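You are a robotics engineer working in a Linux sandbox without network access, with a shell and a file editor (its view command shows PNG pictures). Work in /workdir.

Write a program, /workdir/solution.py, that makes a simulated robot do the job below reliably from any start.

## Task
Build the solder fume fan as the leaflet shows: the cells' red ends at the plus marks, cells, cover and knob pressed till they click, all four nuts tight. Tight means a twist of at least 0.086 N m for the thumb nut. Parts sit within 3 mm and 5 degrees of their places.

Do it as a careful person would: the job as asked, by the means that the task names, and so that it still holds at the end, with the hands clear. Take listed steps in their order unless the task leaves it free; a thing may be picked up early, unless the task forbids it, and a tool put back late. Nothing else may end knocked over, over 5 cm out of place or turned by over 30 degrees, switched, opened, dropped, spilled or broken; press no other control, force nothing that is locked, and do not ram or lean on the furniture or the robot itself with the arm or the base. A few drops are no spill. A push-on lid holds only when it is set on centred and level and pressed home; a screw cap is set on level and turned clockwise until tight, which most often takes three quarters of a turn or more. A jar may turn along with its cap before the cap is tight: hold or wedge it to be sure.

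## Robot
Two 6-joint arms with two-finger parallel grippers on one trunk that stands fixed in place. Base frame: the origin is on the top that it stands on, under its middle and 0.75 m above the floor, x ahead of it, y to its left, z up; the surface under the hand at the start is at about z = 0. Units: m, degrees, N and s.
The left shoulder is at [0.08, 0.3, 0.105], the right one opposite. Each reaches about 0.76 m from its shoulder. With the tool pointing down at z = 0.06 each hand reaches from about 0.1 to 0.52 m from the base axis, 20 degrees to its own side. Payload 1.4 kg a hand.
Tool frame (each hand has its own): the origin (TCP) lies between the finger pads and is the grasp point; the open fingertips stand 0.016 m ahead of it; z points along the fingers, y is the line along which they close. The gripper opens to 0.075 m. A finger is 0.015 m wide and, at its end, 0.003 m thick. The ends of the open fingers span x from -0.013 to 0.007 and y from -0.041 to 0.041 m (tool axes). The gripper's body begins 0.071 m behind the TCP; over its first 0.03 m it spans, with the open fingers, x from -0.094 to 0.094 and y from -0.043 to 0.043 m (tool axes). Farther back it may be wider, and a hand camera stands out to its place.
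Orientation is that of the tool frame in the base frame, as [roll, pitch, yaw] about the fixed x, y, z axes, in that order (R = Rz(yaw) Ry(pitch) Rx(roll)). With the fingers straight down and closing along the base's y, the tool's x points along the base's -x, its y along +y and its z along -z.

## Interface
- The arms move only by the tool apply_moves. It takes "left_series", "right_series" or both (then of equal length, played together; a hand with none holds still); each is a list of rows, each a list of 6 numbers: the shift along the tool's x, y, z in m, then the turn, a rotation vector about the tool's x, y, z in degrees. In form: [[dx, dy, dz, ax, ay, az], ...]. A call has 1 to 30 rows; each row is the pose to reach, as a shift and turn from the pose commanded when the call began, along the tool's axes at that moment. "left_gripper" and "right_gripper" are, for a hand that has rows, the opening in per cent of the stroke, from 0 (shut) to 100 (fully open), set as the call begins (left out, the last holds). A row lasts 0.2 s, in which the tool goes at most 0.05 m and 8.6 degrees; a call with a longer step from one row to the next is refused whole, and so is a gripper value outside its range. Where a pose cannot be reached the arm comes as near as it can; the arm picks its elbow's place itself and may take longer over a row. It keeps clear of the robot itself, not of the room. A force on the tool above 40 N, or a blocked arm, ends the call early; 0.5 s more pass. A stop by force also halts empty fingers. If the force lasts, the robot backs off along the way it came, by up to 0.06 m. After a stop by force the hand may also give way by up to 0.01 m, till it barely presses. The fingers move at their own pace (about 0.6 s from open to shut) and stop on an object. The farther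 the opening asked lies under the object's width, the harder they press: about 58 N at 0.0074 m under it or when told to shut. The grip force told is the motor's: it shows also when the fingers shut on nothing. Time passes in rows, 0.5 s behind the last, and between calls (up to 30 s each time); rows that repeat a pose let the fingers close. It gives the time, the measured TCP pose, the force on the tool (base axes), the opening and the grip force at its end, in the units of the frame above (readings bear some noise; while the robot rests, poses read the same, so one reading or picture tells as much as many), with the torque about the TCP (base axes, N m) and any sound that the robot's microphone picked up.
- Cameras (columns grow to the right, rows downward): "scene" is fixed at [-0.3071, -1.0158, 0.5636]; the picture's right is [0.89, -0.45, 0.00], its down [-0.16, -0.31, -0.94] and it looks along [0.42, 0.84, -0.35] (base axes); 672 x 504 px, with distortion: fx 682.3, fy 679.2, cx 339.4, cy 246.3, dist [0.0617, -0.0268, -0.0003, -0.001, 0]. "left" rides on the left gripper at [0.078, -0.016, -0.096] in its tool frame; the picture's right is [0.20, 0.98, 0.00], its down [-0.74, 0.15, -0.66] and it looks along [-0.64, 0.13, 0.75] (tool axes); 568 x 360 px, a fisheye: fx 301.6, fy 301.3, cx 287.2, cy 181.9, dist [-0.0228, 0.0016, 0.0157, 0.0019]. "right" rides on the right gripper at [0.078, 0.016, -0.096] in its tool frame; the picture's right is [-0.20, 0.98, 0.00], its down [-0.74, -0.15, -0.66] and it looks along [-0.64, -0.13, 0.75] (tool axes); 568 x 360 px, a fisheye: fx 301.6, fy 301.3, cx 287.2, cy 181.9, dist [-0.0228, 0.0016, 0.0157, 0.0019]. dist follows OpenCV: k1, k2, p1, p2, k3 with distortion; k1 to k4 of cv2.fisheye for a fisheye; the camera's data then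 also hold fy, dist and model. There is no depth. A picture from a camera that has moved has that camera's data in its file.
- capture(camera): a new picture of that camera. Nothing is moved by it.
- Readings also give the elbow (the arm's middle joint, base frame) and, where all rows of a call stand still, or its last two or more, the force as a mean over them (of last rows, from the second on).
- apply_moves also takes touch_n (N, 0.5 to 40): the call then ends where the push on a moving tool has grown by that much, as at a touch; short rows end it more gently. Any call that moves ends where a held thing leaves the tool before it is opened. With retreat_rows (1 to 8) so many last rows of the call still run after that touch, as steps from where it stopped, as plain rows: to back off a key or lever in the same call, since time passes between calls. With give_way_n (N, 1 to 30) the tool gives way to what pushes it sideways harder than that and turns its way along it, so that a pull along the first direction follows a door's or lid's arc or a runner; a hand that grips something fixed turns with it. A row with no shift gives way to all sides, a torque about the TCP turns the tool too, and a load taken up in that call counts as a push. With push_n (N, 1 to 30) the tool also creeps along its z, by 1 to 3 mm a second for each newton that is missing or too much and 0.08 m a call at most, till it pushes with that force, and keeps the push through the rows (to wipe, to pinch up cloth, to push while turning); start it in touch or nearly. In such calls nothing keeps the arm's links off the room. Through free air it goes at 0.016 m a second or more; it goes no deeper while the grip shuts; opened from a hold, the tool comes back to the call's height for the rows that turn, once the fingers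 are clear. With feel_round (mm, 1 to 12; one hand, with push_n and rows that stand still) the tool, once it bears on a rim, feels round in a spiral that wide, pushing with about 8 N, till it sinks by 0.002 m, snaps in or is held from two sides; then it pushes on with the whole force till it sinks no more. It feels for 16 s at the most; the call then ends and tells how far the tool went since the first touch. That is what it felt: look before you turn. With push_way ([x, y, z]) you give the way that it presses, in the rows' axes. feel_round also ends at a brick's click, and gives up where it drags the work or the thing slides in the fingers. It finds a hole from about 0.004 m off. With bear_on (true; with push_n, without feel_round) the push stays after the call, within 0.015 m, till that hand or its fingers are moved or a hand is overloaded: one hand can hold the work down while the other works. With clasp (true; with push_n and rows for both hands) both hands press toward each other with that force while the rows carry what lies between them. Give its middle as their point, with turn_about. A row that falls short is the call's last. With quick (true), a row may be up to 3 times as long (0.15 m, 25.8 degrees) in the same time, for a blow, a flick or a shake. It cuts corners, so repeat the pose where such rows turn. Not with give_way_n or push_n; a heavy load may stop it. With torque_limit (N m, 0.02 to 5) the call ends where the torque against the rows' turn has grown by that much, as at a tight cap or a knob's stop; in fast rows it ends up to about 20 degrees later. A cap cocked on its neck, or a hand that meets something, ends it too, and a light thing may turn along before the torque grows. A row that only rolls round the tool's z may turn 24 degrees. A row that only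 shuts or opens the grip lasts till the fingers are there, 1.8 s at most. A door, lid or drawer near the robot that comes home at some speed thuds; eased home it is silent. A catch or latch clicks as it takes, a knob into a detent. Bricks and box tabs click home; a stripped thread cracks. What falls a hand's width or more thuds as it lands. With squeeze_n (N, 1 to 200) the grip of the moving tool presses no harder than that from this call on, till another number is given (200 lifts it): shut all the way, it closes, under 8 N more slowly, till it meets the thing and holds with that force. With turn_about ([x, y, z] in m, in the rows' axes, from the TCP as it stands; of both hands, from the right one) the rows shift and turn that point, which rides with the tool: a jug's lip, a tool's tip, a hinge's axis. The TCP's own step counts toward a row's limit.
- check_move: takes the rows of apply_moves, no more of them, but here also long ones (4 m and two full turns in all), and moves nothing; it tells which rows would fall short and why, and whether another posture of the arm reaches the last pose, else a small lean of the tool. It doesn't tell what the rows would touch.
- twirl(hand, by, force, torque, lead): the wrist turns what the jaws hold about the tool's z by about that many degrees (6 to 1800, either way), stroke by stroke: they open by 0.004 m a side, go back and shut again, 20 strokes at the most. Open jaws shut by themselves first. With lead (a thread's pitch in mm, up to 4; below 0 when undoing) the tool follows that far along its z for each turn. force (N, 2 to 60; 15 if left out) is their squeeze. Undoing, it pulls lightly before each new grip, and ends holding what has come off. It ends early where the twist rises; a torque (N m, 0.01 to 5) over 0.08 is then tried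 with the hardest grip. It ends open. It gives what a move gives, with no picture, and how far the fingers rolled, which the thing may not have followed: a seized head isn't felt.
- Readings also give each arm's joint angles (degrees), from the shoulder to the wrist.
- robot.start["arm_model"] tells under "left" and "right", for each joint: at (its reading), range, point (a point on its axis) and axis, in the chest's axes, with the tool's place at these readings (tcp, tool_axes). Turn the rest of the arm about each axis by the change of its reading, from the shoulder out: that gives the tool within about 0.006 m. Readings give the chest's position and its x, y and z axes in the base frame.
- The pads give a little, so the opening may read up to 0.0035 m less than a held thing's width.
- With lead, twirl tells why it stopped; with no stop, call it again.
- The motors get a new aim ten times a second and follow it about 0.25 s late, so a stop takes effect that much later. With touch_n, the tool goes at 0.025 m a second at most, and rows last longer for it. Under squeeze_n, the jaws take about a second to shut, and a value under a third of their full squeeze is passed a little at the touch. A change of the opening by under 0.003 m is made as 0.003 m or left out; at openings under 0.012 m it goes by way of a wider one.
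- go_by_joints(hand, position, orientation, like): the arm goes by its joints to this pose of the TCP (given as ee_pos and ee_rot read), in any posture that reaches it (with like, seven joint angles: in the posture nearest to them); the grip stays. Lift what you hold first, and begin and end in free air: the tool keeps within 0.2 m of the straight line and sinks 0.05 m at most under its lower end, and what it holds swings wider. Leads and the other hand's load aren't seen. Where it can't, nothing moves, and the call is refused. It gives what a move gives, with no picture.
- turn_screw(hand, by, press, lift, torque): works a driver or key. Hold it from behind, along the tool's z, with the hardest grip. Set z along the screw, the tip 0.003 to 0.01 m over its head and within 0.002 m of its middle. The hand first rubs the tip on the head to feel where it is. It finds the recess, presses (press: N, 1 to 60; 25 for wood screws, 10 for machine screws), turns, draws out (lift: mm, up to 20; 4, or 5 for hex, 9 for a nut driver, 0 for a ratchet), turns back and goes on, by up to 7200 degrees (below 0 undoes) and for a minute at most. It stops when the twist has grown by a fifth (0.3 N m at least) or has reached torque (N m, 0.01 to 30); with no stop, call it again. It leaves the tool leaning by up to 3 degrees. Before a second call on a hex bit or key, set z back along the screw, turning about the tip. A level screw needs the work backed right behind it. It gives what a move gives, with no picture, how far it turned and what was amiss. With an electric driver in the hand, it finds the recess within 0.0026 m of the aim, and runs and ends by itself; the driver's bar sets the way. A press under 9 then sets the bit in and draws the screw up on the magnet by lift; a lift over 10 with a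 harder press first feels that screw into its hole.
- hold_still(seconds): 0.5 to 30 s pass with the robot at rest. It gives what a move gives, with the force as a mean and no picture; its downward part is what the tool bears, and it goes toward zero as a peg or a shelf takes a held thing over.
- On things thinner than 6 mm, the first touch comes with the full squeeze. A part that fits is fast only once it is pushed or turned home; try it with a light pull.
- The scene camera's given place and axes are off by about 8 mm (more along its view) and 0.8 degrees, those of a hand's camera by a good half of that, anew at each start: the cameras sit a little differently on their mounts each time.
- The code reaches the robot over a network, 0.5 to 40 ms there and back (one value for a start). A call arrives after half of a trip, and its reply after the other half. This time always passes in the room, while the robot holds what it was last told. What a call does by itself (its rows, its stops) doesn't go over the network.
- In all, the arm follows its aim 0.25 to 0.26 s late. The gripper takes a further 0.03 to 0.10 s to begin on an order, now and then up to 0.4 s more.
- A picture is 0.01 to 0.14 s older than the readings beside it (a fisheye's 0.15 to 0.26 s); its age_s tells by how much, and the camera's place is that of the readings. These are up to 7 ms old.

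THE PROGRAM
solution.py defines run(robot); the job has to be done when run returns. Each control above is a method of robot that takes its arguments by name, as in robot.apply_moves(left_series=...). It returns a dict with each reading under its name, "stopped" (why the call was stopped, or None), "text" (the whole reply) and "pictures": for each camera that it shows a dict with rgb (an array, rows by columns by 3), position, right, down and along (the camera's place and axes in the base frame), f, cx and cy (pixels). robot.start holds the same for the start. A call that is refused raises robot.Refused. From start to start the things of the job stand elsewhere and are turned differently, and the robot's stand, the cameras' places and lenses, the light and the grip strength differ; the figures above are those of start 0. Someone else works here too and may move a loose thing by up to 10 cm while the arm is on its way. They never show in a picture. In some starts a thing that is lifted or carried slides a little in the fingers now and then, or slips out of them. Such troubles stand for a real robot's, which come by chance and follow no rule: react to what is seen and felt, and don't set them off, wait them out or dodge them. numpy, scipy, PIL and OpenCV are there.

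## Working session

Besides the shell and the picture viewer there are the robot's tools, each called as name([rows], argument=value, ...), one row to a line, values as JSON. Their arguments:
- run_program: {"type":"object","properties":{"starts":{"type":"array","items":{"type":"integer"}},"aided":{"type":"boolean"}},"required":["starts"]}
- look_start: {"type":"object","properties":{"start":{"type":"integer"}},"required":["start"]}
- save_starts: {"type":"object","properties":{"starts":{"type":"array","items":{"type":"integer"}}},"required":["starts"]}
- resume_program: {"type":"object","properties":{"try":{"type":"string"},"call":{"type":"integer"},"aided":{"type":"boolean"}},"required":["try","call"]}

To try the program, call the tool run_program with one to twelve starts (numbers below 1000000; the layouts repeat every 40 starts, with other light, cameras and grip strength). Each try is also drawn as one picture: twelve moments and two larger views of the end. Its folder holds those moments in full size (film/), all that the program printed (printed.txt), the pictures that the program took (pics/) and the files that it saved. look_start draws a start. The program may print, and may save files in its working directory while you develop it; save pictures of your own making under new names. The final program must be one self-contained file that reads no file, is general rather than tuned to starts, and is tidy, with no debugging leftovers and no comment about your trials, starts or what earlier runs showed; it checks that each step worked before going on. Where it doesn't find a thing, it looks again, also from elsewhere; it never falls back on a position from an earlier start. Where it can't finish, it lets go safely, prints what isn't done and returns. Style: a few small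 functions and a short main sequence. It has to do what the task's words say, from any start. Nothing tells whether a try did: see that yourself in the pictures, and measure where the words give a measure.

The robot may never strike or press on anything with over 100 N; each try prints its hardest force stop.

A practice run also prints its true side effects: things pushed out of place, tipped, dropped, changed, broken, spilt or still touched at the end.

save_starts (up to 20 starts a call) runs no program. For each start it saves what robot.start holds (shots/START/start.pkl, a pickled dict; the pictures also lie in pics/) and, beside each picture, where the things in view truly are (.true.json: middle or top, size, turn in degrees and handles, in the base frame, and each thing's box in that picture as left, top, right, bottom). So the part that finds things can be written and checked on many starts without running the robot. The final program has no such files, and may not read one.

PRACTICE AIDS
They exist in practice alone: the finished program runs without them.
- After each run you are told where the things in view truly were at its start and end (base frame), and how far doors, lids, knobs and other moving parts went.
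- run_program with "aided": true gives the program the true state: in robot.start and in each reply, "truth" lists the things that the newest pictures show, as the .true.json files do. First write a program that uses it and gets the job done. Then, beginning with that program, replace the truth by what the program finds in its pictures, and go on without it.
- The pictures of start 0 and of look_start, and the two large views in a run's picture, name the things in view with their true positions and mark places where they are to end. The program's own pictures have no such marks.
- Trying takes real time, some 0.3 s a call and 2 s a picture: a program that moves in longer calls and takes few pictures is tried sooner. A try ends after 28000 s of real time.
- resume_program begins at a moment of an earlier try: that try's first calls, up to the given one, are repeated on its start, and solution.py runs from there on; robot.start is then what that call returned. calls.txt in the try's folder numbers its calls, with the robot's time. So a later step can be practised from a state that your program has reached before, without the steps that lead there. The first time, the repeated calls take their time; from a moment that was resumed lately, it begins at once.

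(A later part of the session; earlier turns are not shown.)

View /workdir/tmp/a.png

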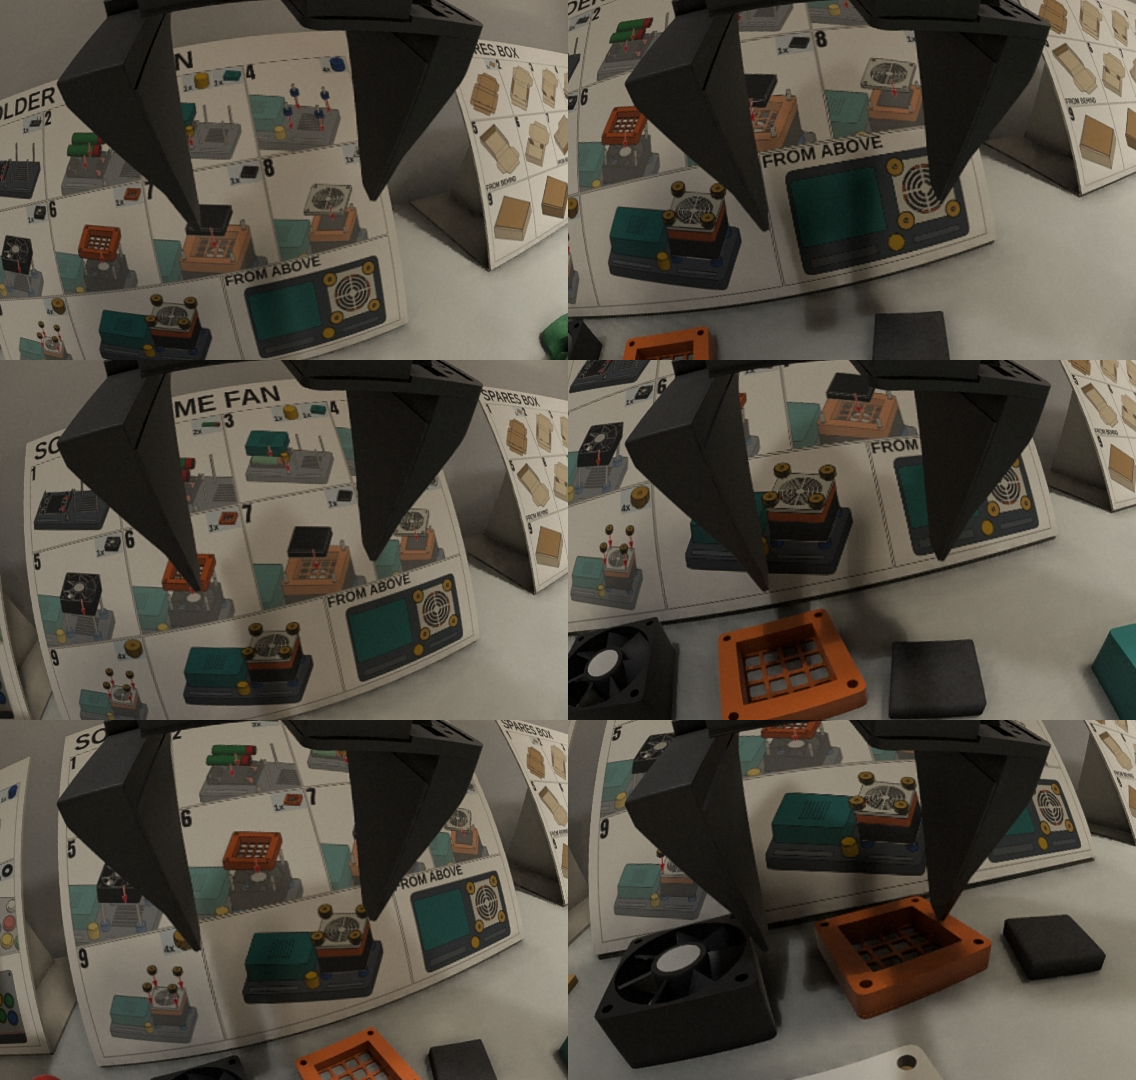

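```bash
mkdir -p /workdir/dev; cd /workdir; cat > dev/kin.py <<'E'
import numpy as np
from scipy.spatial.transform import Rotation as Rot
UP=np.array([0,0,1.])
def rz(d): return Rot.from_euler('z',d,degrees=True).as_matrix()
def ry(d): return Rot.from_euler('y',d,degrees=True).as_matrix()
def rx(d): return Rot.from_euler('x',d,degrees=True).as_matrix()
def R_of(rpy): return Rot.from_euler('xyz',rpy,degrees=True).as_matrix()
FLIP=np.diag([-1.,1,-1])
def down(yaw,pitch=0,roll=0):
    "yaw: heading in which the camera looks; pitch: fingers lean that way"
    return rz(yaw)@ry(-pitch)@rx(roll)@FLIP
SH={'left':np.array([0.06,0.3,0.105]),'right':np.array([0.06,-0.3,0.105])}
L2,L3,A3=0.264,np.hypot(.245,.06),np.degrees(np.arctan2(.06,.245))
LO=np.array([-148,-88,2,-88,2,-118.]);HI=np.array([173,118,175,88,178,118.])
def ik(side,p,R):
    w=p-0.044*R[:,0]-0.1663*R[:,2]-SH[side]
    az=np.degrees(np.arctan2(w[1],w[0]))
    M=rz(-az)@R; z=M[:,2]
    ph=np.degrees(np.arctan2(z[0],-z[2]))   # lean outward
    r=np.hypot(w[0],w[1])-0.02-0.074*np.sin(np.radians(ph)); h=w[2]+0.074*np.cos(np.radians(ph))
    d=np.hypot(r,h)
    c=(L2**2+d*d-L3**2)/(2*L2*d); c3=(L2**2+L3**2-d*d)/(2*L2*L3)
    if abs(c)>1 or abs(c3)>1: return None
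    q2=np.degrees(np.arctan2(r,h)-np.arccos(c)); q3=180-np.degrees(np.arccos(c3))+A3
    q4=180-ph-q2-q3
    N=ry(ph)@M
    q5=np.degrees(np.arcsin(np.clip(N[1,2],-1,1)))
    K=rx(-q5)@N@FLIP
    q6=np.degrees(np.arctan2(K[1,0],K[0,0]))
    s=1 if side=='left' else -1
    return np.array([-s*az,q2,q3,q4,90+s*q5,s*q6])
def margin(side,p,R):
    q=ik(side,np.asarray(p,float),R)
    return -99 if q is None else min((q-LO).min(),(HI-q).min())
def fk(side,q):
    s=1 if side=='left' else -1
    R=rz(-s*q[0]);p=SH[side]+R@[.02,0,0]
    R=R@ry(q[1]);p=p+R@[0,0,L2]
    R=R@ry(q[2]-90);p=p+R@[.245,0,.06]
    R=R@ry(q[3]-90);p=p+R@[0,0,-.074]
    R=R@rx(s*(q[4]-90))@rz(s*q[5])@FLIP
    return p+R@[.044,0,.1663],R
E
cat > dev/arm0.py <<'E'
from kin import *
import pickle
LOG=[]
class Arm:
    def __init__(s,robot,side):
        s.r=robot;s.side=side;s.o=robot.start
        s.p,s.R=s.meas()
    def meas(s): return np.array(s.o[s.side+'_ee_pos']),R_of(s.o[s.side+'_ee_rot'])
    def q(s): return np.delete(s.o[s.side+'_joint angles'],2)
    def go(s,p,R=None,hold=2,step=0.04,grip=None,quiet=False,**kw):
        p=np.array(p,float); R=s.R if R is None else R
        assert margin(s.side,p,R)>0,(p,ik(s.side,p,R))
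        d=s.R.T@(p-s.p); rv=Rot.from_matrix(s.R.T@R).as_rotvec(degrees=True)
        n=int(max(1,np.ceil(np.linalg.norm(d)/step),np.ceil(np.linalg.norm(rv)/8)))
        rows=[list(np.r_[d,rv]*(i+1)/n) for i in range(n)]+[list(np.r_[d,rv])]*hold
        if grip is not None: kw[s.side+'_gripper']=grip
        o=s.o=s.r.apply_moves(**{s.side+'_series':rows},**kw)
        s.p=p;s.R=R
        mp,mR=s.meas()
        short=[k+str(o[k]) for k in o if 'reach' in k]
        if not quiet: print(s.side,'cmd',np.round(p,4),'err mm',np.round((mp-p)*1e3,1),np.round(Rot.from_matrix(mR@R.T).as_rotvec(degrees=True),1),o['stopped'],o[s.side+'_ft_force'],'gap',o[s.side+'_finger_gap'],o['t'],short)
        if o['stopped'] or short: s.p,s.R=mp,mR
        return o
    def snap(s,tag=''):
        o=s.r.capture(camera=s.side)
        LOG.append(dict(tag=tag,side=s.side,pic=o['pictures'][s.side],p=s.meas()[0],R=s.meas()[1],q=s.q(),cp=s.p,cR=s.R,gap=s.o[s.side+'_finger_gap'],truth=o.get('truth')))
        return o
def save(): pickle.dump(LOG,open('log.pkl','wb'))
E
cat > tmp/t.py <<'E'
import sys;sys.path.insert(0,'dev')
from kin import *
for side,p,r in (('left',[0.3974, 0.297, 0.115],[-179.8, -1.4, 180.0]),('right',[0.3929, -0.2976, 0.147],[179.9, -1.5, -179.3])):
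    q=ik(side,np.array(p),R_of(r));print(q.round(1),fk(side,q)[0])
R=down(40,20,15);q=ik('right',np.array([.3,0,.1]),R);print(q,fk('right',q)[0],abs(fk('right',q)[1]-R).max())
q=ik('left',np.array([.3,0,.1]),R);print(q,fk('left',q)[0],abs(fk('left',q)[1]-R).max())
for pitch in (0,10,20):
 print('pitch',pitch)
 for r in np.arange(0.06,0.58,0.04):
    out=[]
    for yaw in (0,45,90,110):
        zs=[z for z in np.arange(0,0.4,0.005) if margin('right',SH['right']*[1,1,0]+[r,0,z],ry(-pitch)@down(yaw))>1]
        out.append('%.3f-%.3f'%(min(zs),max(zs)) if zs else '     -     ')
    print(round(r,2),out)
E
python3 tmp/t.py
```

```text
[ 0.4 25.9 75.2 80.3 89.8  0.4] [0.3974 0.297  0.115 ]
[ 0.4 25.7 68.1 87.6 89.9 -0.3] [ 0.3929 -0.2976  0.147 ]
[45.11525781 14.66248759 94.88157302 49.25246914 76.80105323  4.93674542] [3.00000000e-01 4.16333634e-17 1.00000000e-01] 3.469446951953614e-16
[ 53.02600584  42.98028686  51.96486995 101.96210584 108.4358446
  98.44899963] [3.0000000e-01 6.9388939e-17 1.0000000e-01] 2.220446049250313e-16
pitch 0
0.06 ['0.000-0.115', '0.000-0.110', '0.000-0.090', '0.000-0.075']
0.1 ['0.000-0.140', '0.000-0.135', '0.000-0.120', '0.000-0.110']
0.14 ['0.000-0.160', '0.000-0.155', '0.000-0.145', '0.000-0.135']
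0.18 ['0.000-0.170', '0.000-0.170', '0.000-0.160', '0.000-0.155']
0.22 ['0.000-0.175', '0.000-0.175', '0.000-0.170', '0.000-0.165']
0.26 ['0.000-0.170', '0.000-0.170', '0.000-0.175', '0.000-0.175']
0.3 ['0.000-0.160', '0.000-0.165', '0.000-0.170', '0.000-0.175']
0.34 ['0.000-0.145', '0.000-0.150', '0.000-0.160', '0.000-0.165']
0.38 ['0.000-0.120', '0.000-0.130', '0.000-0.145', '0.000-0.155']
0.42 ['0.000-0.085', '0.000-0.100', '0.000-0.125', '0.000-0.135']
0.46 ['0.000-0.025', '0.000-0.050', '0.000-0.090', '0.000-0.105']
0.5 ['     -     ', '     -     ', '0.000-0.030', '0.000-0.055']
0.54 ['     -     ', '     -     ', '     -     ', '     -     ']
pitch 10
0.06 ['0.000-0.125', '0.000-0.120', '0.000-0.090', '0.000-0.070']
0.1 ['0.000-0.160', '0.000-0.155', '0.000-0.135', '0.000-0.125']
0.14 ['0.000-0.185', '0.000-0.180', '0.000-0.170', '0.000-0.160']
0.18 ['0.000-0.200', '0.000-0.200', '0.000-0.195', '0.000-0.190']
0.22 ['0.000-0.210', '0.000-0.210', '0.000-0.210', '0.000-0.205']
0.26 ['0.000-0.210', '0.000-0.215', '0.000-0.215', '0.000-0.215']
0.3 ['0.000-0.210', '0.000-0.210', '0.000-0.220', '0.000-0.220']
0.34 ['0.000-0.195', '0.000-0.205', '0.000-0.215', '0.000-0.220']
0.38 ['0.000-0.180', '0.000-0.190', '0.000-0.205', '0.000-0.210']
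0.42 ['0.000-0.155', '0.000-0.165', '0.000-0.190', '0.000-0.200']
0.46 ['0.000-0.115', '0.000-0.130', '0.000-0.160', '0.000-0.175']
0.5 ['0.000-0.045', '0.000-0.070', '0.000-0.120', '0.000-0.140']
0.54 ['     -     ', '     -     ', '0.000-0.055', '0.000-0.090']
pitch 20
0.06 ['0.000-0.140', '0.000-0.115', '0.000-0.065', '0.000-0.045']
0.1 ['0.000-0.185', '0.000-0.175', '0.000-0.145', '0.000-0.125']
0.14 ['0.000-0.215', '0.000-0.210', '0.000-0.200', '0.000-0.190']
0.18 ['0.000-0.235', '0.000-0.235', '0.000-0.230', '0.000-0.225']
0.22 ['0.000-0.250', '0.000-0.250', '0.000-0.250', '0.000-0.250']
0.26 ['0.000-0.255', '0.000-0.255', '0.000-0.260', '0.000-0.265']
0.3 ['0.000-0.255', '0.000-0.260', '0.000-0.270', '0.000-0.270']
0.34 ['0.000-0.245', '0.000-0.255', '0.000-0.270', '0.000-0.275']
0.38 ['0.000-0.235', '0.000-0.240', '0.000-0.260', '0.000-0.270']
0.42 ['0.000-0.215', '0.000-0.225', '0.000-0.250', '0.000-0.260']
0.46 ['0.000-0.180', '0.000-0.195', '0.000-0.225', '0.000-0.240']
0.5 ['0.000-0.135', '0.000-0.155', '0.000-0.195', '0.000-0.215']
0.54 ['0.000-0.055', '0.000-0.085', '0.000-0.145', '0.000-0.170']
```

```bash
cd /workdir; cat > solution.py <<'E'
import sys; sys.path.insert(0,'/workdir/dev')
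from arm0 import *
def run(robot):
    A=Arm(robot,'right')
    A.go([0.33,-0.27,0.14],down(10)); A.snap('t')
    A.go([0.33,-0.12,0.14],down(30)); A.snap('t')
    for yaw in (0,45,90,135):
        for z in (0.125,0.095):
            c=np.array([0.252,-0.02,z])+rz(yaw)@[0.03,0,0]
            if margin('right',c,down(yaw))<1: continue
            A.go(c,down(yaw)); A.snap('base')
    A.go([0.25,-0.12,0.14],down(0)); A.snap('base')
    for yaw in (-40,):
        for z in (0.125,0.095):
            c=np.array([0.252,-0.04,z])+rz(yaw)@[0.02,0,0]
            A.go(c,down(yaw)); A.snap('base')
    A.go([0.25,-0.12,0.14],down(0),grip=0); A.snap('closed')
    A.go([0.2,-0.114,0.03],down(0),grip=30); A.snap('spacer')
    # small steps
    for d in [(1,0,0)]*6+[(-1,0,0)]*8+[(0,1,0)]*6+[(0,-1,0)]*8+[(0,0,1)]*8+[(0,0,-1)]*10:
        A.go(A.p+np.array(d)*0.002)
    A.go([0.25,-0.12,0.12],down(0),grip=100)
    A.go([0.36,-0.17,0.05],down(0)); A.snap('cover')
    A.go([0.33,-0.27,0.14],down(0))
    B=Arm(robot,'left')
    B.go([0.33,0.27,0.14],down(-10)); B.snap('t')
    B.go([0.37,0.14,0.07],down(0)); B.snap('cells')
    B.go([0.37,0.06,0.06],down(-60)); B.snap('guard')
    B.go([0.44,0.09,0.05],down(-90)); B.snap('fan')
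    B.go([0.37,0.14,0.1],down(-40)); 
    B.go([0.24,0.15,0.1],down(0)); 
    B.go([0.245,0.149,0.025],down(0),grip=40); B.snap('nut')
    B.go([0.24,0.15,0.11],down(-40),grip=100); 
    for yaw in (-90,-135,-45):
        c=np.array([0.252,0.02,0.095])+rz(yaw)@[0.02,0,0]
        B.go(c,down(yaw)); B.snap('base')
    B.go([0.25,0.07,0.095],down(-90));
    B.go([0.25,0.05,0.045],down(-90)); B.snap('holder')
    B.go([0.25,0.1,0.12],down(-90));
    save()
E
```

```text
(no output)
```

run_program(starts=[4], aided=true)

```text
start 4: the program ran to its end; ended at 112 s after 103 calls; force stops 0; side effects: none; picture: runs/005_start4/film.png
truly, at the start (base frame, m): fume fan base middle [0.252, 0.0, 0.037], turned -90.0 degrees; rubber spacer middle [0.151, -0.013, 0.005], turned 155.0 degrees; rubber spacer middle [0.174, 0.041, 0.005], turned 168.0 degrees; rubber spacer middle [0.149, -0.101, 0.005], turned 40.0 degrees; rubber spacer middle [0.196, -0.114, 0.005], turned 98.0 degrees; square fan middle [0.458, 0.088, 0.013], turned -81.0 degrees; filter frame middle [0.461, -0.004, 0.006], turned -83.0 degrees; carbon filter middle [0.459, -0.141, 0.005], turned -19.0 degrees; fan guard middle [0.372, 0.044, 0.016], turned -85.0 degrees; round cell middle [0.345, 0.14, 0.014], turned -85.0 degrees; round cell middle [0.383, 0.144, 0.014], turned 95.0 degrees; thumb nut middle [0.126, 0.028, 0.006], turned -103.0 degrees; thumb nut middle [0.146, 0.103, 0.006], turned -82.0 degrees; thumb nut middle [0.179, 0.159, 0.006], turned -65.0 degrees; thumb nut middle [0.243, 0.149, 0.006], turned -73.0 degrees; cell cover middle [0.365, -0.17, 0.012], turned -109.0 degrees
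truly, at the end (base frame, m): fume fan base middle [0.252, 0.0, 0.037], turned -90.0 degrees; rubber spacer middle [0.151, -0.013, 0.005], turned 155.0 degrees; rubber spacer middle [0.174, 0.041, 0.005], turned 168.0 degrees; rubber spacer middle [0.149, -0.101, 0.005], turned 40.0 degrees; rubber spacer middle [0.196, -0.114, 0.005], turned 98.0 degrees; square fan middle [0.458, 0.088, 0.013], turned -81.0 degrees; filter frame middle [0.461, -0.004, 0.006], turned -83.0 degrees; carbon filter middle [0.459, -0.141, 0.005], turned -19.0 degrees; fan guard middle [0.372, 0.044, 0.016], turned -85.0 degrees; round cell middle [0.345, 0.14, 0.014], turned -85.0 degrees; round cell middle [0.383, 0.144, 0.014], turned 95.0 degrees; thumb nut middle [0.126, 0.028, 0.006], turned -103.0 degrees; thumb nut middle [0.146, 0.103, 0.006], turned -82.0 degrees; thumb nut middle [0.179, 0.159, 0.006], turned -65.0 degrees; thumb nut middle [0.243, 0.149, 0.006], turned -73.0 degrees; cell cover middle [0.365, -0.17, 0.012], turned -109.0 degrees
6 -0.118  0.036] err mm [0.  0.5 1.7] [ 0.1 -0.  -0.1] None [-0.3, -0.8, 0.3] gap 0.0219 73.2 []
right cmd [ 0.196 -0.118  0.034] err mm [0.3 0.3 1.9] [ 0.1 -0.1 -0.1] None [-0.3, -0.4, 1.5] gap 0.0219 74.3 []
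right cmd [ 0.196 -0.118  0.032] err mm [0.2 0.9 2.2] [ 0.1 -0.1  0. ] None [0.3, 0.7, 0.4] gap 0.0219 75.4 []
right cmd [ 0.196 -0.118  0.03 ] err mm [-0.1  0.7  1.6] [ 0.1 -0.1  0. ] None [0.7, 0.3, 0.8] gap 0.0219 76.5 []
right cmd [ 0.196 -0.118  0.028] err mm [-0.5  0.6  1.5] [-0. -0.  0.] None [-0.5, 0.1, 1.6] gap 0.0219 77.7 []
right cmd [ 0.196 -0.118  0.026] err mm [0.1 0.5 1.6] [ 0.1 -0.1  0. ] None [-0.1, 0.0, 0.8] gap 0.0219 78.8 []
right cmd [ 0.25 -0.12  0.12] err mm [-0.9 -0.1  0.8] [-0.1 -0.   0. ] None [-1.3, -1.4, -0.6] gap 0.075 80.3 []
right cmd [ 0.36 -0.17  0.05] err mm [-3.4 -2.1  1.2] [-0.4  0.1 -0.1] None [-2.0, -0.6, 0.0] gap 0.075 82.0 []
right cmd [ 0.33 -0.27  0.14] err mm [ 0.2 -2.7 -0.7] [-0.6  0.4 -0.1] None [-4.3, -0.7, -2.9] gap 0.075 83.8 []
left cmd [0.33 0.27 0.14] err mm [ 1.6 -0.7 -0.3] [-0.2 -0.1  0.4] None [1.6, 0.4, 1.2] gap 0.075 85.1 []
left cmd [0.37 0.14 0.07] err mm [0.2 1.3 0.7] [-0.  0. -0.] None [-0.6, 0.5, 0.7] gap 0.075 86.9 []
left cmd [0.37 0.06 0.06] err mm [0.3 0.6 1.1] [ 0.  -0.2  0.3] None [-1.6, 1.0, 0.0] gap 0.075 89.4 []
left cmd [0.44 0.09 0.05] err mm [-1.2  0.1  2.6] [-0.3 -0.1  0.1] None [-2.1, 1.2, 0.6] gap 0.075 91.2 []
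left cmd [0.37 0.14 0.1 ] err mm [ 0.8 -1.4 -0.6] [ 0.1  0.  -0.1] None [1.4, -0.6, 0.0] gap 0.075 93.5 []
left cmd [0.24 0.15 0.1 ] err mm [0.7 0.5 1.4] [ 0.2  0.2 -0. ] None [1.4, -0.8, 0.6] gap 0.075 95.5 []
left cmd [0.245 0.149 0.025] err mm [0.  1.3 2.4] [-0.1 -0.2  0.1] None [0.4, -0.8, 0.8] gap 0.0303 96.8 []
left cmd [0.24 0.15 0.11] err mm [-0.4  2.1 -1.2] [0.3 0.3 0.3] None [0.4, -0.4, -1.2] gap 0.0745 98.8 []
left cmd [0.252 0.    0.095] err mm [-1.  -0.3  1. ] [-0.4 -0.1  0.2] None [-0.7, 2.2, -0.7] gap 0.0745 101.1 []
left cmd [0.2379 0.0059 0.095 ] err mm [ 1.1  0.5 -0.2] [0.1 0.1 0.4] None [0.6, -2.6, 1.2] gap 0.0745 103.2 []
left cmd [0.2661 0.0059 0.095 ] err mm [0.1 0.  0.6] [-0.1  0.1 -0.2] None [-1.0, 1.6, -0.1] gap 0.0745 106.6 []
left cmd [0.25  0.07  0.095] err mm [1.4 0.3 0.1] [0.2 0.3 0.5] None [1.5, -2.6, 0.6] gap 0.0745 108.7 []
left cmd [0.25  0.05  0.045] err mm [2.3 0.4 2.2] [-0.2 -0.   0.3] None [0.1, 0.3, 0.4] gap 0.0745 110.1 []
left cmd [0.25 0.1  0.12] err mm [-1.3  0.  -1.9] [0.2 0.3 0.3] None [-1.5, -0.1, -1.1] gap 0.0745 111.6 []
```

```bash
cd /workdir; sed -n 1,62p runs/005_start4/printed.txt | cut -c7-110; cat > dev/mont.py <<'E'
import sys,pickle,cv2,numpy as np
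# usage: mont.py log.pkl cols scale idx...
L=pickle.load(open(sys.argv[1],'rb')); cols=int(sys.argv[2]); sc=float(sys.argv[3])
idx=[int(a) for a in sys.argv[4:]] or range(len(L))
ims=[]
for i in idx:
    im=L[i]['pic']['rgb'][::-1,::-1,::-1]
    im=(255*(im/255.)**0.7).astype(np.uint8)
    im=cv2.resize(im,None,fx=sc,fy=sc,interpolation=cv2.INTER_CUBIC if sc>1 else cv2.INTER_AREA)
    cv2.putText(im,f"{i} {L[i]['tag']}",(5,20),0,.6,(0,255,255),2); ims.append(im)
while len(ims)%cols: ims.append(ims[0]*0)
cv2.imwrite('/workdir/tmp/a.png',np.vstack([np.hstack(ims[i:i+cols]) for i in range(0,len(ims),cols)]))
E
python3 dev/mont.py runs/005_start4/log.pkl 4 0.8
```

```text
cmd [ 0.33 -0.27  0.14] err mm [1.3 0.7 0.5] [ 0.2  0.2 -0.3] None [1.8, -0.4, 0.3] gap 0.075 1.3 []
cmd [ 0.33 -0.12  0.14] err mm [-0.6 -0.7  2.2] [0. 0. 0.] None [-6.8, -2.6, -4.0] gap 0.075 3.1 []
cmd [ 0.282 -0.02   0.125] err mm [-0.6 -1.1  1.7] [0.3 0.  0.1] None [-0.9, -1.2, -0.1] gap 0.075 4.8 [
cmd [ 0.282 -0.02   0.095] err mm [-0.4 -0.8  1.8] [0.3 0.  0. ] None [0.5, 0.8, 0.7] gap 0.075 6.0 []
cmd [0.2732 0.0012 0.125 ] err mm [-0.2 -0.4  0.9] [ 0.3 -0.1 -0.4] None [0.2, -1.1, -0.1] gap 0.075 8.2
cmd [0.2732 0.0012 0.095 ] err mm [-0.3 -0.3  0.6] [-0.1  0.1 -0.3] None [1.5, 2.8, 0.0] gap 0.075 9.3 [
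cmd [0.252 0.01  0.125] err mm [ 0.1  0.  -1.6] [-0.3  0.2 -0.2] None [-0.5, -1.1, -0.5] gap 0.075 11.5 
cmd [0.252 0.01  0.095] err mm [-0.8 -1.1 -0.7] [-0.4  0.3 -0.2] None [2.0, 1.6, 0.5] gap 0.075 12.6 []
cmd [0.2308 0.0012 0.125 ] err mm [ 1.1  0.1 -2.1] [-0.2  0.2 -0.5] None [0.9, 0.6, 0.2] gap 0.075 14.8 
cmd [0.2308 0.0012 0.095 ] err mm [ 0.8  0.8 -1.2] [ 0.1  0.1 -0.2] None [1.0, 1.4, 0.7] gap 0.075 15.9 
cmd [ 0.25 -0.12  0.14] err mm [ 0.6  1.2 -1.2] [-0.3  0.1  0.2] None [0.4, 0.8, 0.0] gap 0.075 20.3 []
cmd [ 0.2673 -0.0529  0.125 ] err mm [-0.4 -1.5  0.5] [-0.4  0.3  0.1] None [-0.5, -1.6, -1.4] gap 0.075
cmd [ 0.2673 -0.0529  0.095 ] err mm [ 0.2 -0.6  1.2] [-0.1 -0.1  0.1] None [1.0, 0.5, 0.5] gap 0.075 23
cmd [ 0.25 -0.12  0.14] err mm [-1.1  1.2 -0.2] [-0.1  0.  -0.1] None [3.0, 2.4, 1.7] gap 0.0 25.3 []
cmd [ 0.2   -0.114  0.03 ] err mm [0.2 0.4 0.9] [ 0.1 -0.1  0. ] None [0.4, -0.4, -0.1] gap 0.0219 27.1 
cmd [ 0.202 -0.114  0.03 ] err mm [-1.5 -0.2 -0.1] [-0.1  0.1 -0.1] None [-0.8, -0.7, 0.0] gap 0.0219 28
cmd [ 0.204 -0.114  0.03 ] err mm [-1.7 -1.  -1. ] [-0.2  0.2 -0.1] None [-0.8, -0.4, -0.2] gap 0.0219 2
cmd [ 0.206 -0.114  0.03 ] err mm [-1.6 -1.5 -1. ] [-0.1  0.2 -0.1] None [-1.5, -0.9, 0.4] gap 0.0219 30
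cmd [ 0.208 -0.114  0.03 ] err mm [-1.9 -1.5 -1. ] [-0.1  0.2 -0.2] None [-0.7, -0.8, 0.1] gap 0.0219 31
cmd [ 0.21  -0.114  0.03 ] err mm [-1.  -0.4  0.3] [-0.   0.  -0.1] None [-1.1, 0.0, -0.2] gap 0.0219 32
cmd [ 0.212 -0.114  0.03 ] err mm [-1.4 -0.3  0.4] [-0.   0.  -0.1] None [-1.2, -1.6, 0.2] gap 0.0219 33
cmd [ 0.21  -0.114  0.03 ] err mm [ 0.3 -0.1  0.5] [-0.  0. -0.] None [0.1, -0.4, -0.2] gap 0.0219 35.0 
cmd [ 0.208 -0.114  0.03 ] err mm [ 1.   0.4 -0.1] [-0.   0.1 -0. ] None [2.0, 0.4, -0.2] gap 0.0219 36.
cmd [ 0.206 -0.114  0.03 ] err mm [ 0.2 -0.3 -0.8] [-0.2  0.2  0. ] None [2.2, 0.2, 0.0] gap 0.0219 37.2
cmd [ 0.204 -0.114  0.03 ] err mm [ 0.3 -0.2 -0.3] [-0.1  0.2  0. ] None [0.6, 0.4, -0.5] gap 0.0219 38.
cmd [ 0.202 -0.114  0.03 ] err mm [ 0.4 -0.7 -0.7] [-0.2  0.2  0. ] None [1.3, 0.9, -0.1] gap 0.0219 39.
cmd [ 0.2   -0.114  0.03 ] err mm [0.3 0.  0. ] [-0.1  0.1  0. ] None [0.7, 0.8, -0.8] gap 0.0219 40.6 [
cmd [ 0.198 -0.114  0.03 ] err mm [ 0.4  0.2 -0.2] [-0.1  0.1  0. ] None [0.7, 0.0, 0.6] gap 0.0219 41.7
cmd [ 0.196 -0.114  0.03 ] err mm [ 0.3  0.1 -0.4] [-0.1  0.2  0. ] None [1.7, 1.2, -0.1] gap 0.0219 42.
cmd [ 0.196 -0.112  0.03 ] err mm [-0.8 -0.5  0. ] [-0.1  0.2  0. ] None [-0.3, -0.1, -0.6] gap 0.0219 4
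cmd [ 0.196 -0.11   0.03 ] err mm [-1.5 -1.8 -0.1] [-0.1  0.1  0. ] None [-0.5, -1.5, -0.1] gap 0.0219 4
cmd [ 0.196 -0.108  0.03 ] err mm [-1.3 -1.8  0.2] [-0.   0.1 -0. ] None [0.6, -1.4, -0.4] gap 0.0219 46
cmd [ 0.196 -0.106  0.03 ] err mm [-1.2 -0.9  0.3] [-0.   0.1 -0. ] None [-0.9, -2.5, -0.5] gap 0.0219 4
cmd [ 0.196 -0.104  0.03 ] err mm [-0.7 -1.2  0.3] [-0.   0.1 -0. ] None [-1.1, -0.6, -0.8] gap 0.0219 4
cmd [ 0.196 -0.102  0.03 ] err mm [-1.3 -1.8 -0.2] [-0.   0.1 -0. ] None [-0.1, -2.0, 0.6] gap 0.0219 49
cmd [ 0.196 -0.104  0.03 ] err mm [-0.8 -0.1 -0.2] [ 0.   0.1 -0.1] None [-0.6, -0.6, 0.4] gap 0.0219 50
cmd [ 0.196 -0.106  0.03 ] err mm [-0.6  1.1 -0.2] [-0.1  0.2 -0.1] None [0.8, 1.2, 0.0] gap 0.0219 51.8
cmd [ 0.196 -0.108  0.03 ] err mm [-0.7  0.9  0.3] [-0.1  0.2 -0.1] None [0.8, 1.6, 0.4] gap 0.0219 53.0
cmd [ 0.196 -0.11   0.03 ] err mm [ 0.   0.8 -0.3] [-0.2  0.2 -0.1] None [0.9, 1.4, -0.1] gap 0.0219 54.
cmd [ 0.196 -0.112  0.03 ] err mm [-0.6  1.3 -0.1] [-0.1  0.2 -0.1] None [0.2, 1.6, -0.2] gap 0.0219 55.
cmd [ 0.196 -0.114  0.03 ] err mm [0.  0.6 0.2] [-0.1  0.1 -0.1] None [0.6, 1.9, 0.9] gap 0.0219 56.3 []
cmd [ 0.196 -0.116  0.03 ] err mm [-0.2  0.9  0. ] [-0.1  0.2 -0.1] None [0.8, 1.0, 0.8] gap 0.0219 57.5
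cmd [ 0.196 -0.118  0.03 ] err mm [-0.3  0.3 -0.5] [-0.2  0.2 -0.1] None [0.4, 1.7, 0.0] gap 0.0219 58.6
cmd [ 0.196 -0.118  0.032] err mm [-0.5  0.  -1.4] [-0.1  0.2 -0.1] None [0.4, 1.3, -0.7] gap 0.0219 59.
cmd [ 0.196 -0.118  0.034] err mm [-1.6 -0.6 -1.9] [-0.2  0.2 -0.1] None [0.6, 0.1, -0.3] gap 0.0219 60.
cmd [ 0.196 -0.118  0.036] err mm [-1.2  0.  -1.2] [-0.2  0.2 -0.1] None [-0.4, 1.0, -0.8] gap 0.0219 62
cmd [ 0.196 -0.118  0.038] err mm [-1.2  0.1 -1.9] [-0.2  0.2  0. ] None [0.3, -0.3, -0.9] gap 0.0219 63
cmd [ 0.196 -0.118  0.04 ] err mm [-1.1 -0.3 -1.3] [-0.1  0.2 -0.1] None [0.1, 0.3, -1.2] gap 0.0219 64.
cmd [ 0.196 -0.118  0.042] err mm [-0.8  0.3 -1.6] [-0.1  0.2  0. ] None [-0.1, 0.0, -1.6] gap 0.0219 65
cmd [ 0.196 -0.118  0.044] err mm [-1.2 -0.5 -0.9] [-0.2  0.3 -0.1] None [0.0, -0.3, -1.5] gap 0.0219 66
cmd [ 0.196 -0.118  0.046] err mm [-0.7 -0.3 -1. ] [-0.2  0.3 -0.1] None [0.2, 0.6, -0.7] gap 0.0219 67.
cmd [ 0.196 -0.118  0.044] err mm [-0.4  0.2  0.8] [-0.1  0.2  0. ] None [1.5, 0.5, 0.4] gap 0.0219 68.7
cmd [ 0.196 -0.118  0.042] err mm [-0.7  0.3  0.9] [ 0.   0.1 -0. ] None [0.5, -0.1, 0.6] gap 0.0219 69.
cmd [ 0.196 -0.118  0.04 ] err mm [0.  0.6 1.4] [ 0. -0. -0.] None [0.0, -0.2, 0.3] gap 0.0219 70.9 []
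cmd [ 0.196 -0.118  0.038] err mm [0.2 1.  1.9] [ 0.1 -0.1 -0.1] None [0.4, 0.4, 1.5] gap 0.0219 72.0 []
cmd [ 0.196 -0.118  0.036] err mm [0.  0.5 1.7] [ 0.1 -0.  -0.1] None [-0.3, -0.8, 0.3] gap 0.0219 73.2 
cmd [ 0.196 -0.118  0.034] err mm [0.3 0.3 1.9] [ 0.1 -0.1 -0.1] None [-0.3, -0.4, 1.5] gap 0.0219 74.3 
cmd [ 0.196 -0.118  0.032] err mm [0.2 0.9 2.2] [ 0.1 -0.1  0. ] None [0.3, 0.7, 0.4] gap 0.0219 75.4 []
cmd [ 0.196 -0.118  0.03 ] err mm [-0.1  0.7  1.6] [ 0.1 -0.1  0. ] None [0.7, 0.3, 0.8] gap 0.0219 76.5
cmd [ 0.196 -0.118  0.028] err mm [-0.5  0.6  1.5] [-0. -0.  0.] None [-0.5, 0.1, 1.6] gap 0.0219 77.7 [
cmd [ 0.196 -0.118  0.026] err mm [0.1 0.5 1.6] [ 0.1 -0.1  0. ] None [-0.1, 0.0, 0.8] gap 0.0219 78.8 [
cmd [ 0.25 -0.12  0.12] err mm [-0.9 -0.1  0.8] [-0.1 -0.   0. ] None [-1.3, -1.4, -0.6] gap 0.075 80.3 
```

View /workdir/tmp/a.png

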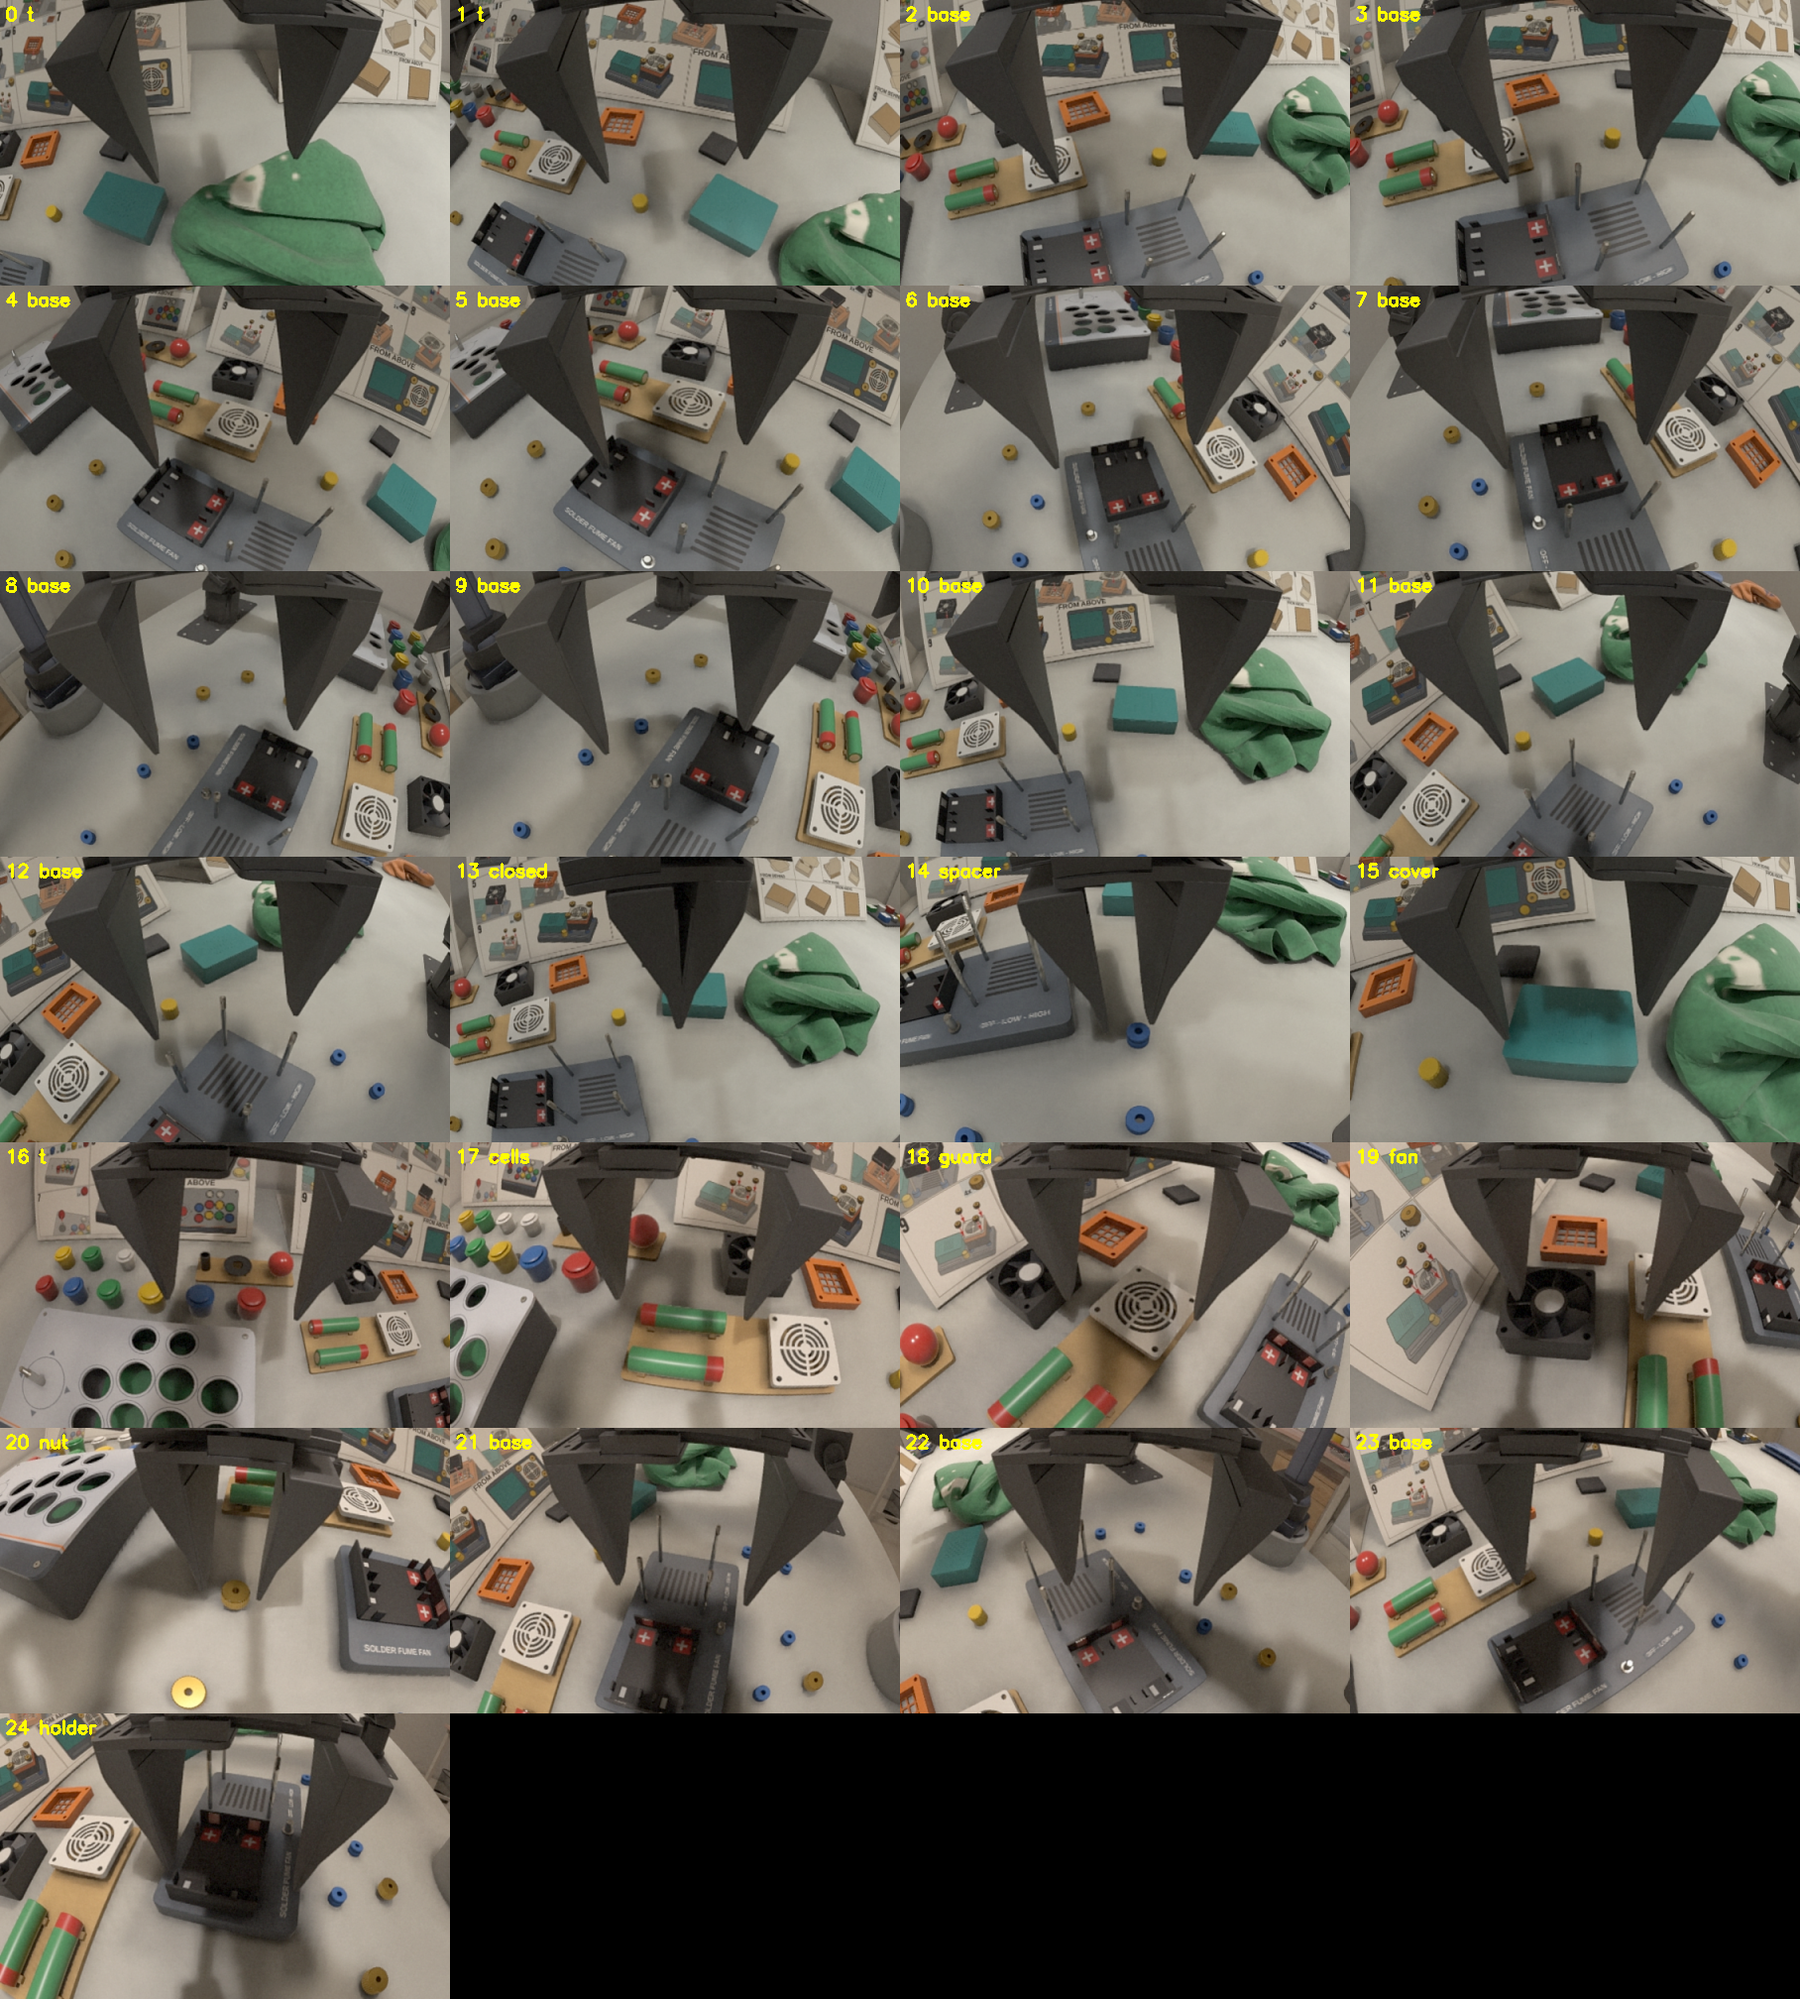

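```bash
cd /workdir; cat > dev/zoom.py <<'E'
import sys,pickle,cv2,numpy as np
# usage: zoom.py log.pkl scale cols idx:x0,y0,x1,y1 ... (coordinates in the upright (180 deg turned) picture)
L=pickle.load(open(sys.argv[1],'rb')); sc=float(sys.argv[2]); cols=int(sys.argv[3]); ims=[]
for a in sys.argv[4:]:
    i,b=a.split(':'); x0,y0,x1,y1=map(int,b.split(','))
    im=L[int(i)]['pic']['rgb'][::-1,::-1,::-1][y0:y1,x0:x1]
    im=(255*np.clip(im/200.,0,1)**0.6).astype(np.uint8)
    im=cv2.resize(im,None,fx=sc,fy=sc,interpolation=cv2.INTER_CUBIC)
    for x in range((x0//20+1)*20,x1,20):
        cv2.line(im,(int((x-x0+.5)*sc),0),(int((x-x0+.5)*sc),6),(0,255,255));cv2.putText(im,str(x),(int((x-x0)*sc)-10,18),0,.4,(0,255,255))
    for y in range((y0//20+1)*20,y1,20):
        cv2.line(im,(0,int((y-y0+.5)*sc)),(6,int((y-y0+.5)*sc)),(0,255,255));cv2.putText(im,str(y),(8,int((y-y0)*sc)+5),0,.4,(0,255,255))
    ims.append(im)
H=max(i.shape[0] for i in ims);W=max(i.shape[1] for i in ims)
ims=[np.pad(i,((0,H-i.shape[0]),(0,W-i.shape[1]),(0,0))) for i in ims]
while len(ims)%cols: ims.append(ims[0]*0)
cv2.imwrite('/workdir/tmp/a.png',np.vstack([np.hstack(ims[i:i+cols]) for i in range(0,len(ims),cols)]))
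E
python3 dev/zoom.py runs/005_start4/log.pkl 3.5 2 24:180,20,420,290 3:125,185,365,360 7:190,150,430,360 14:0,40,240,250
```

```text
(no output)
```

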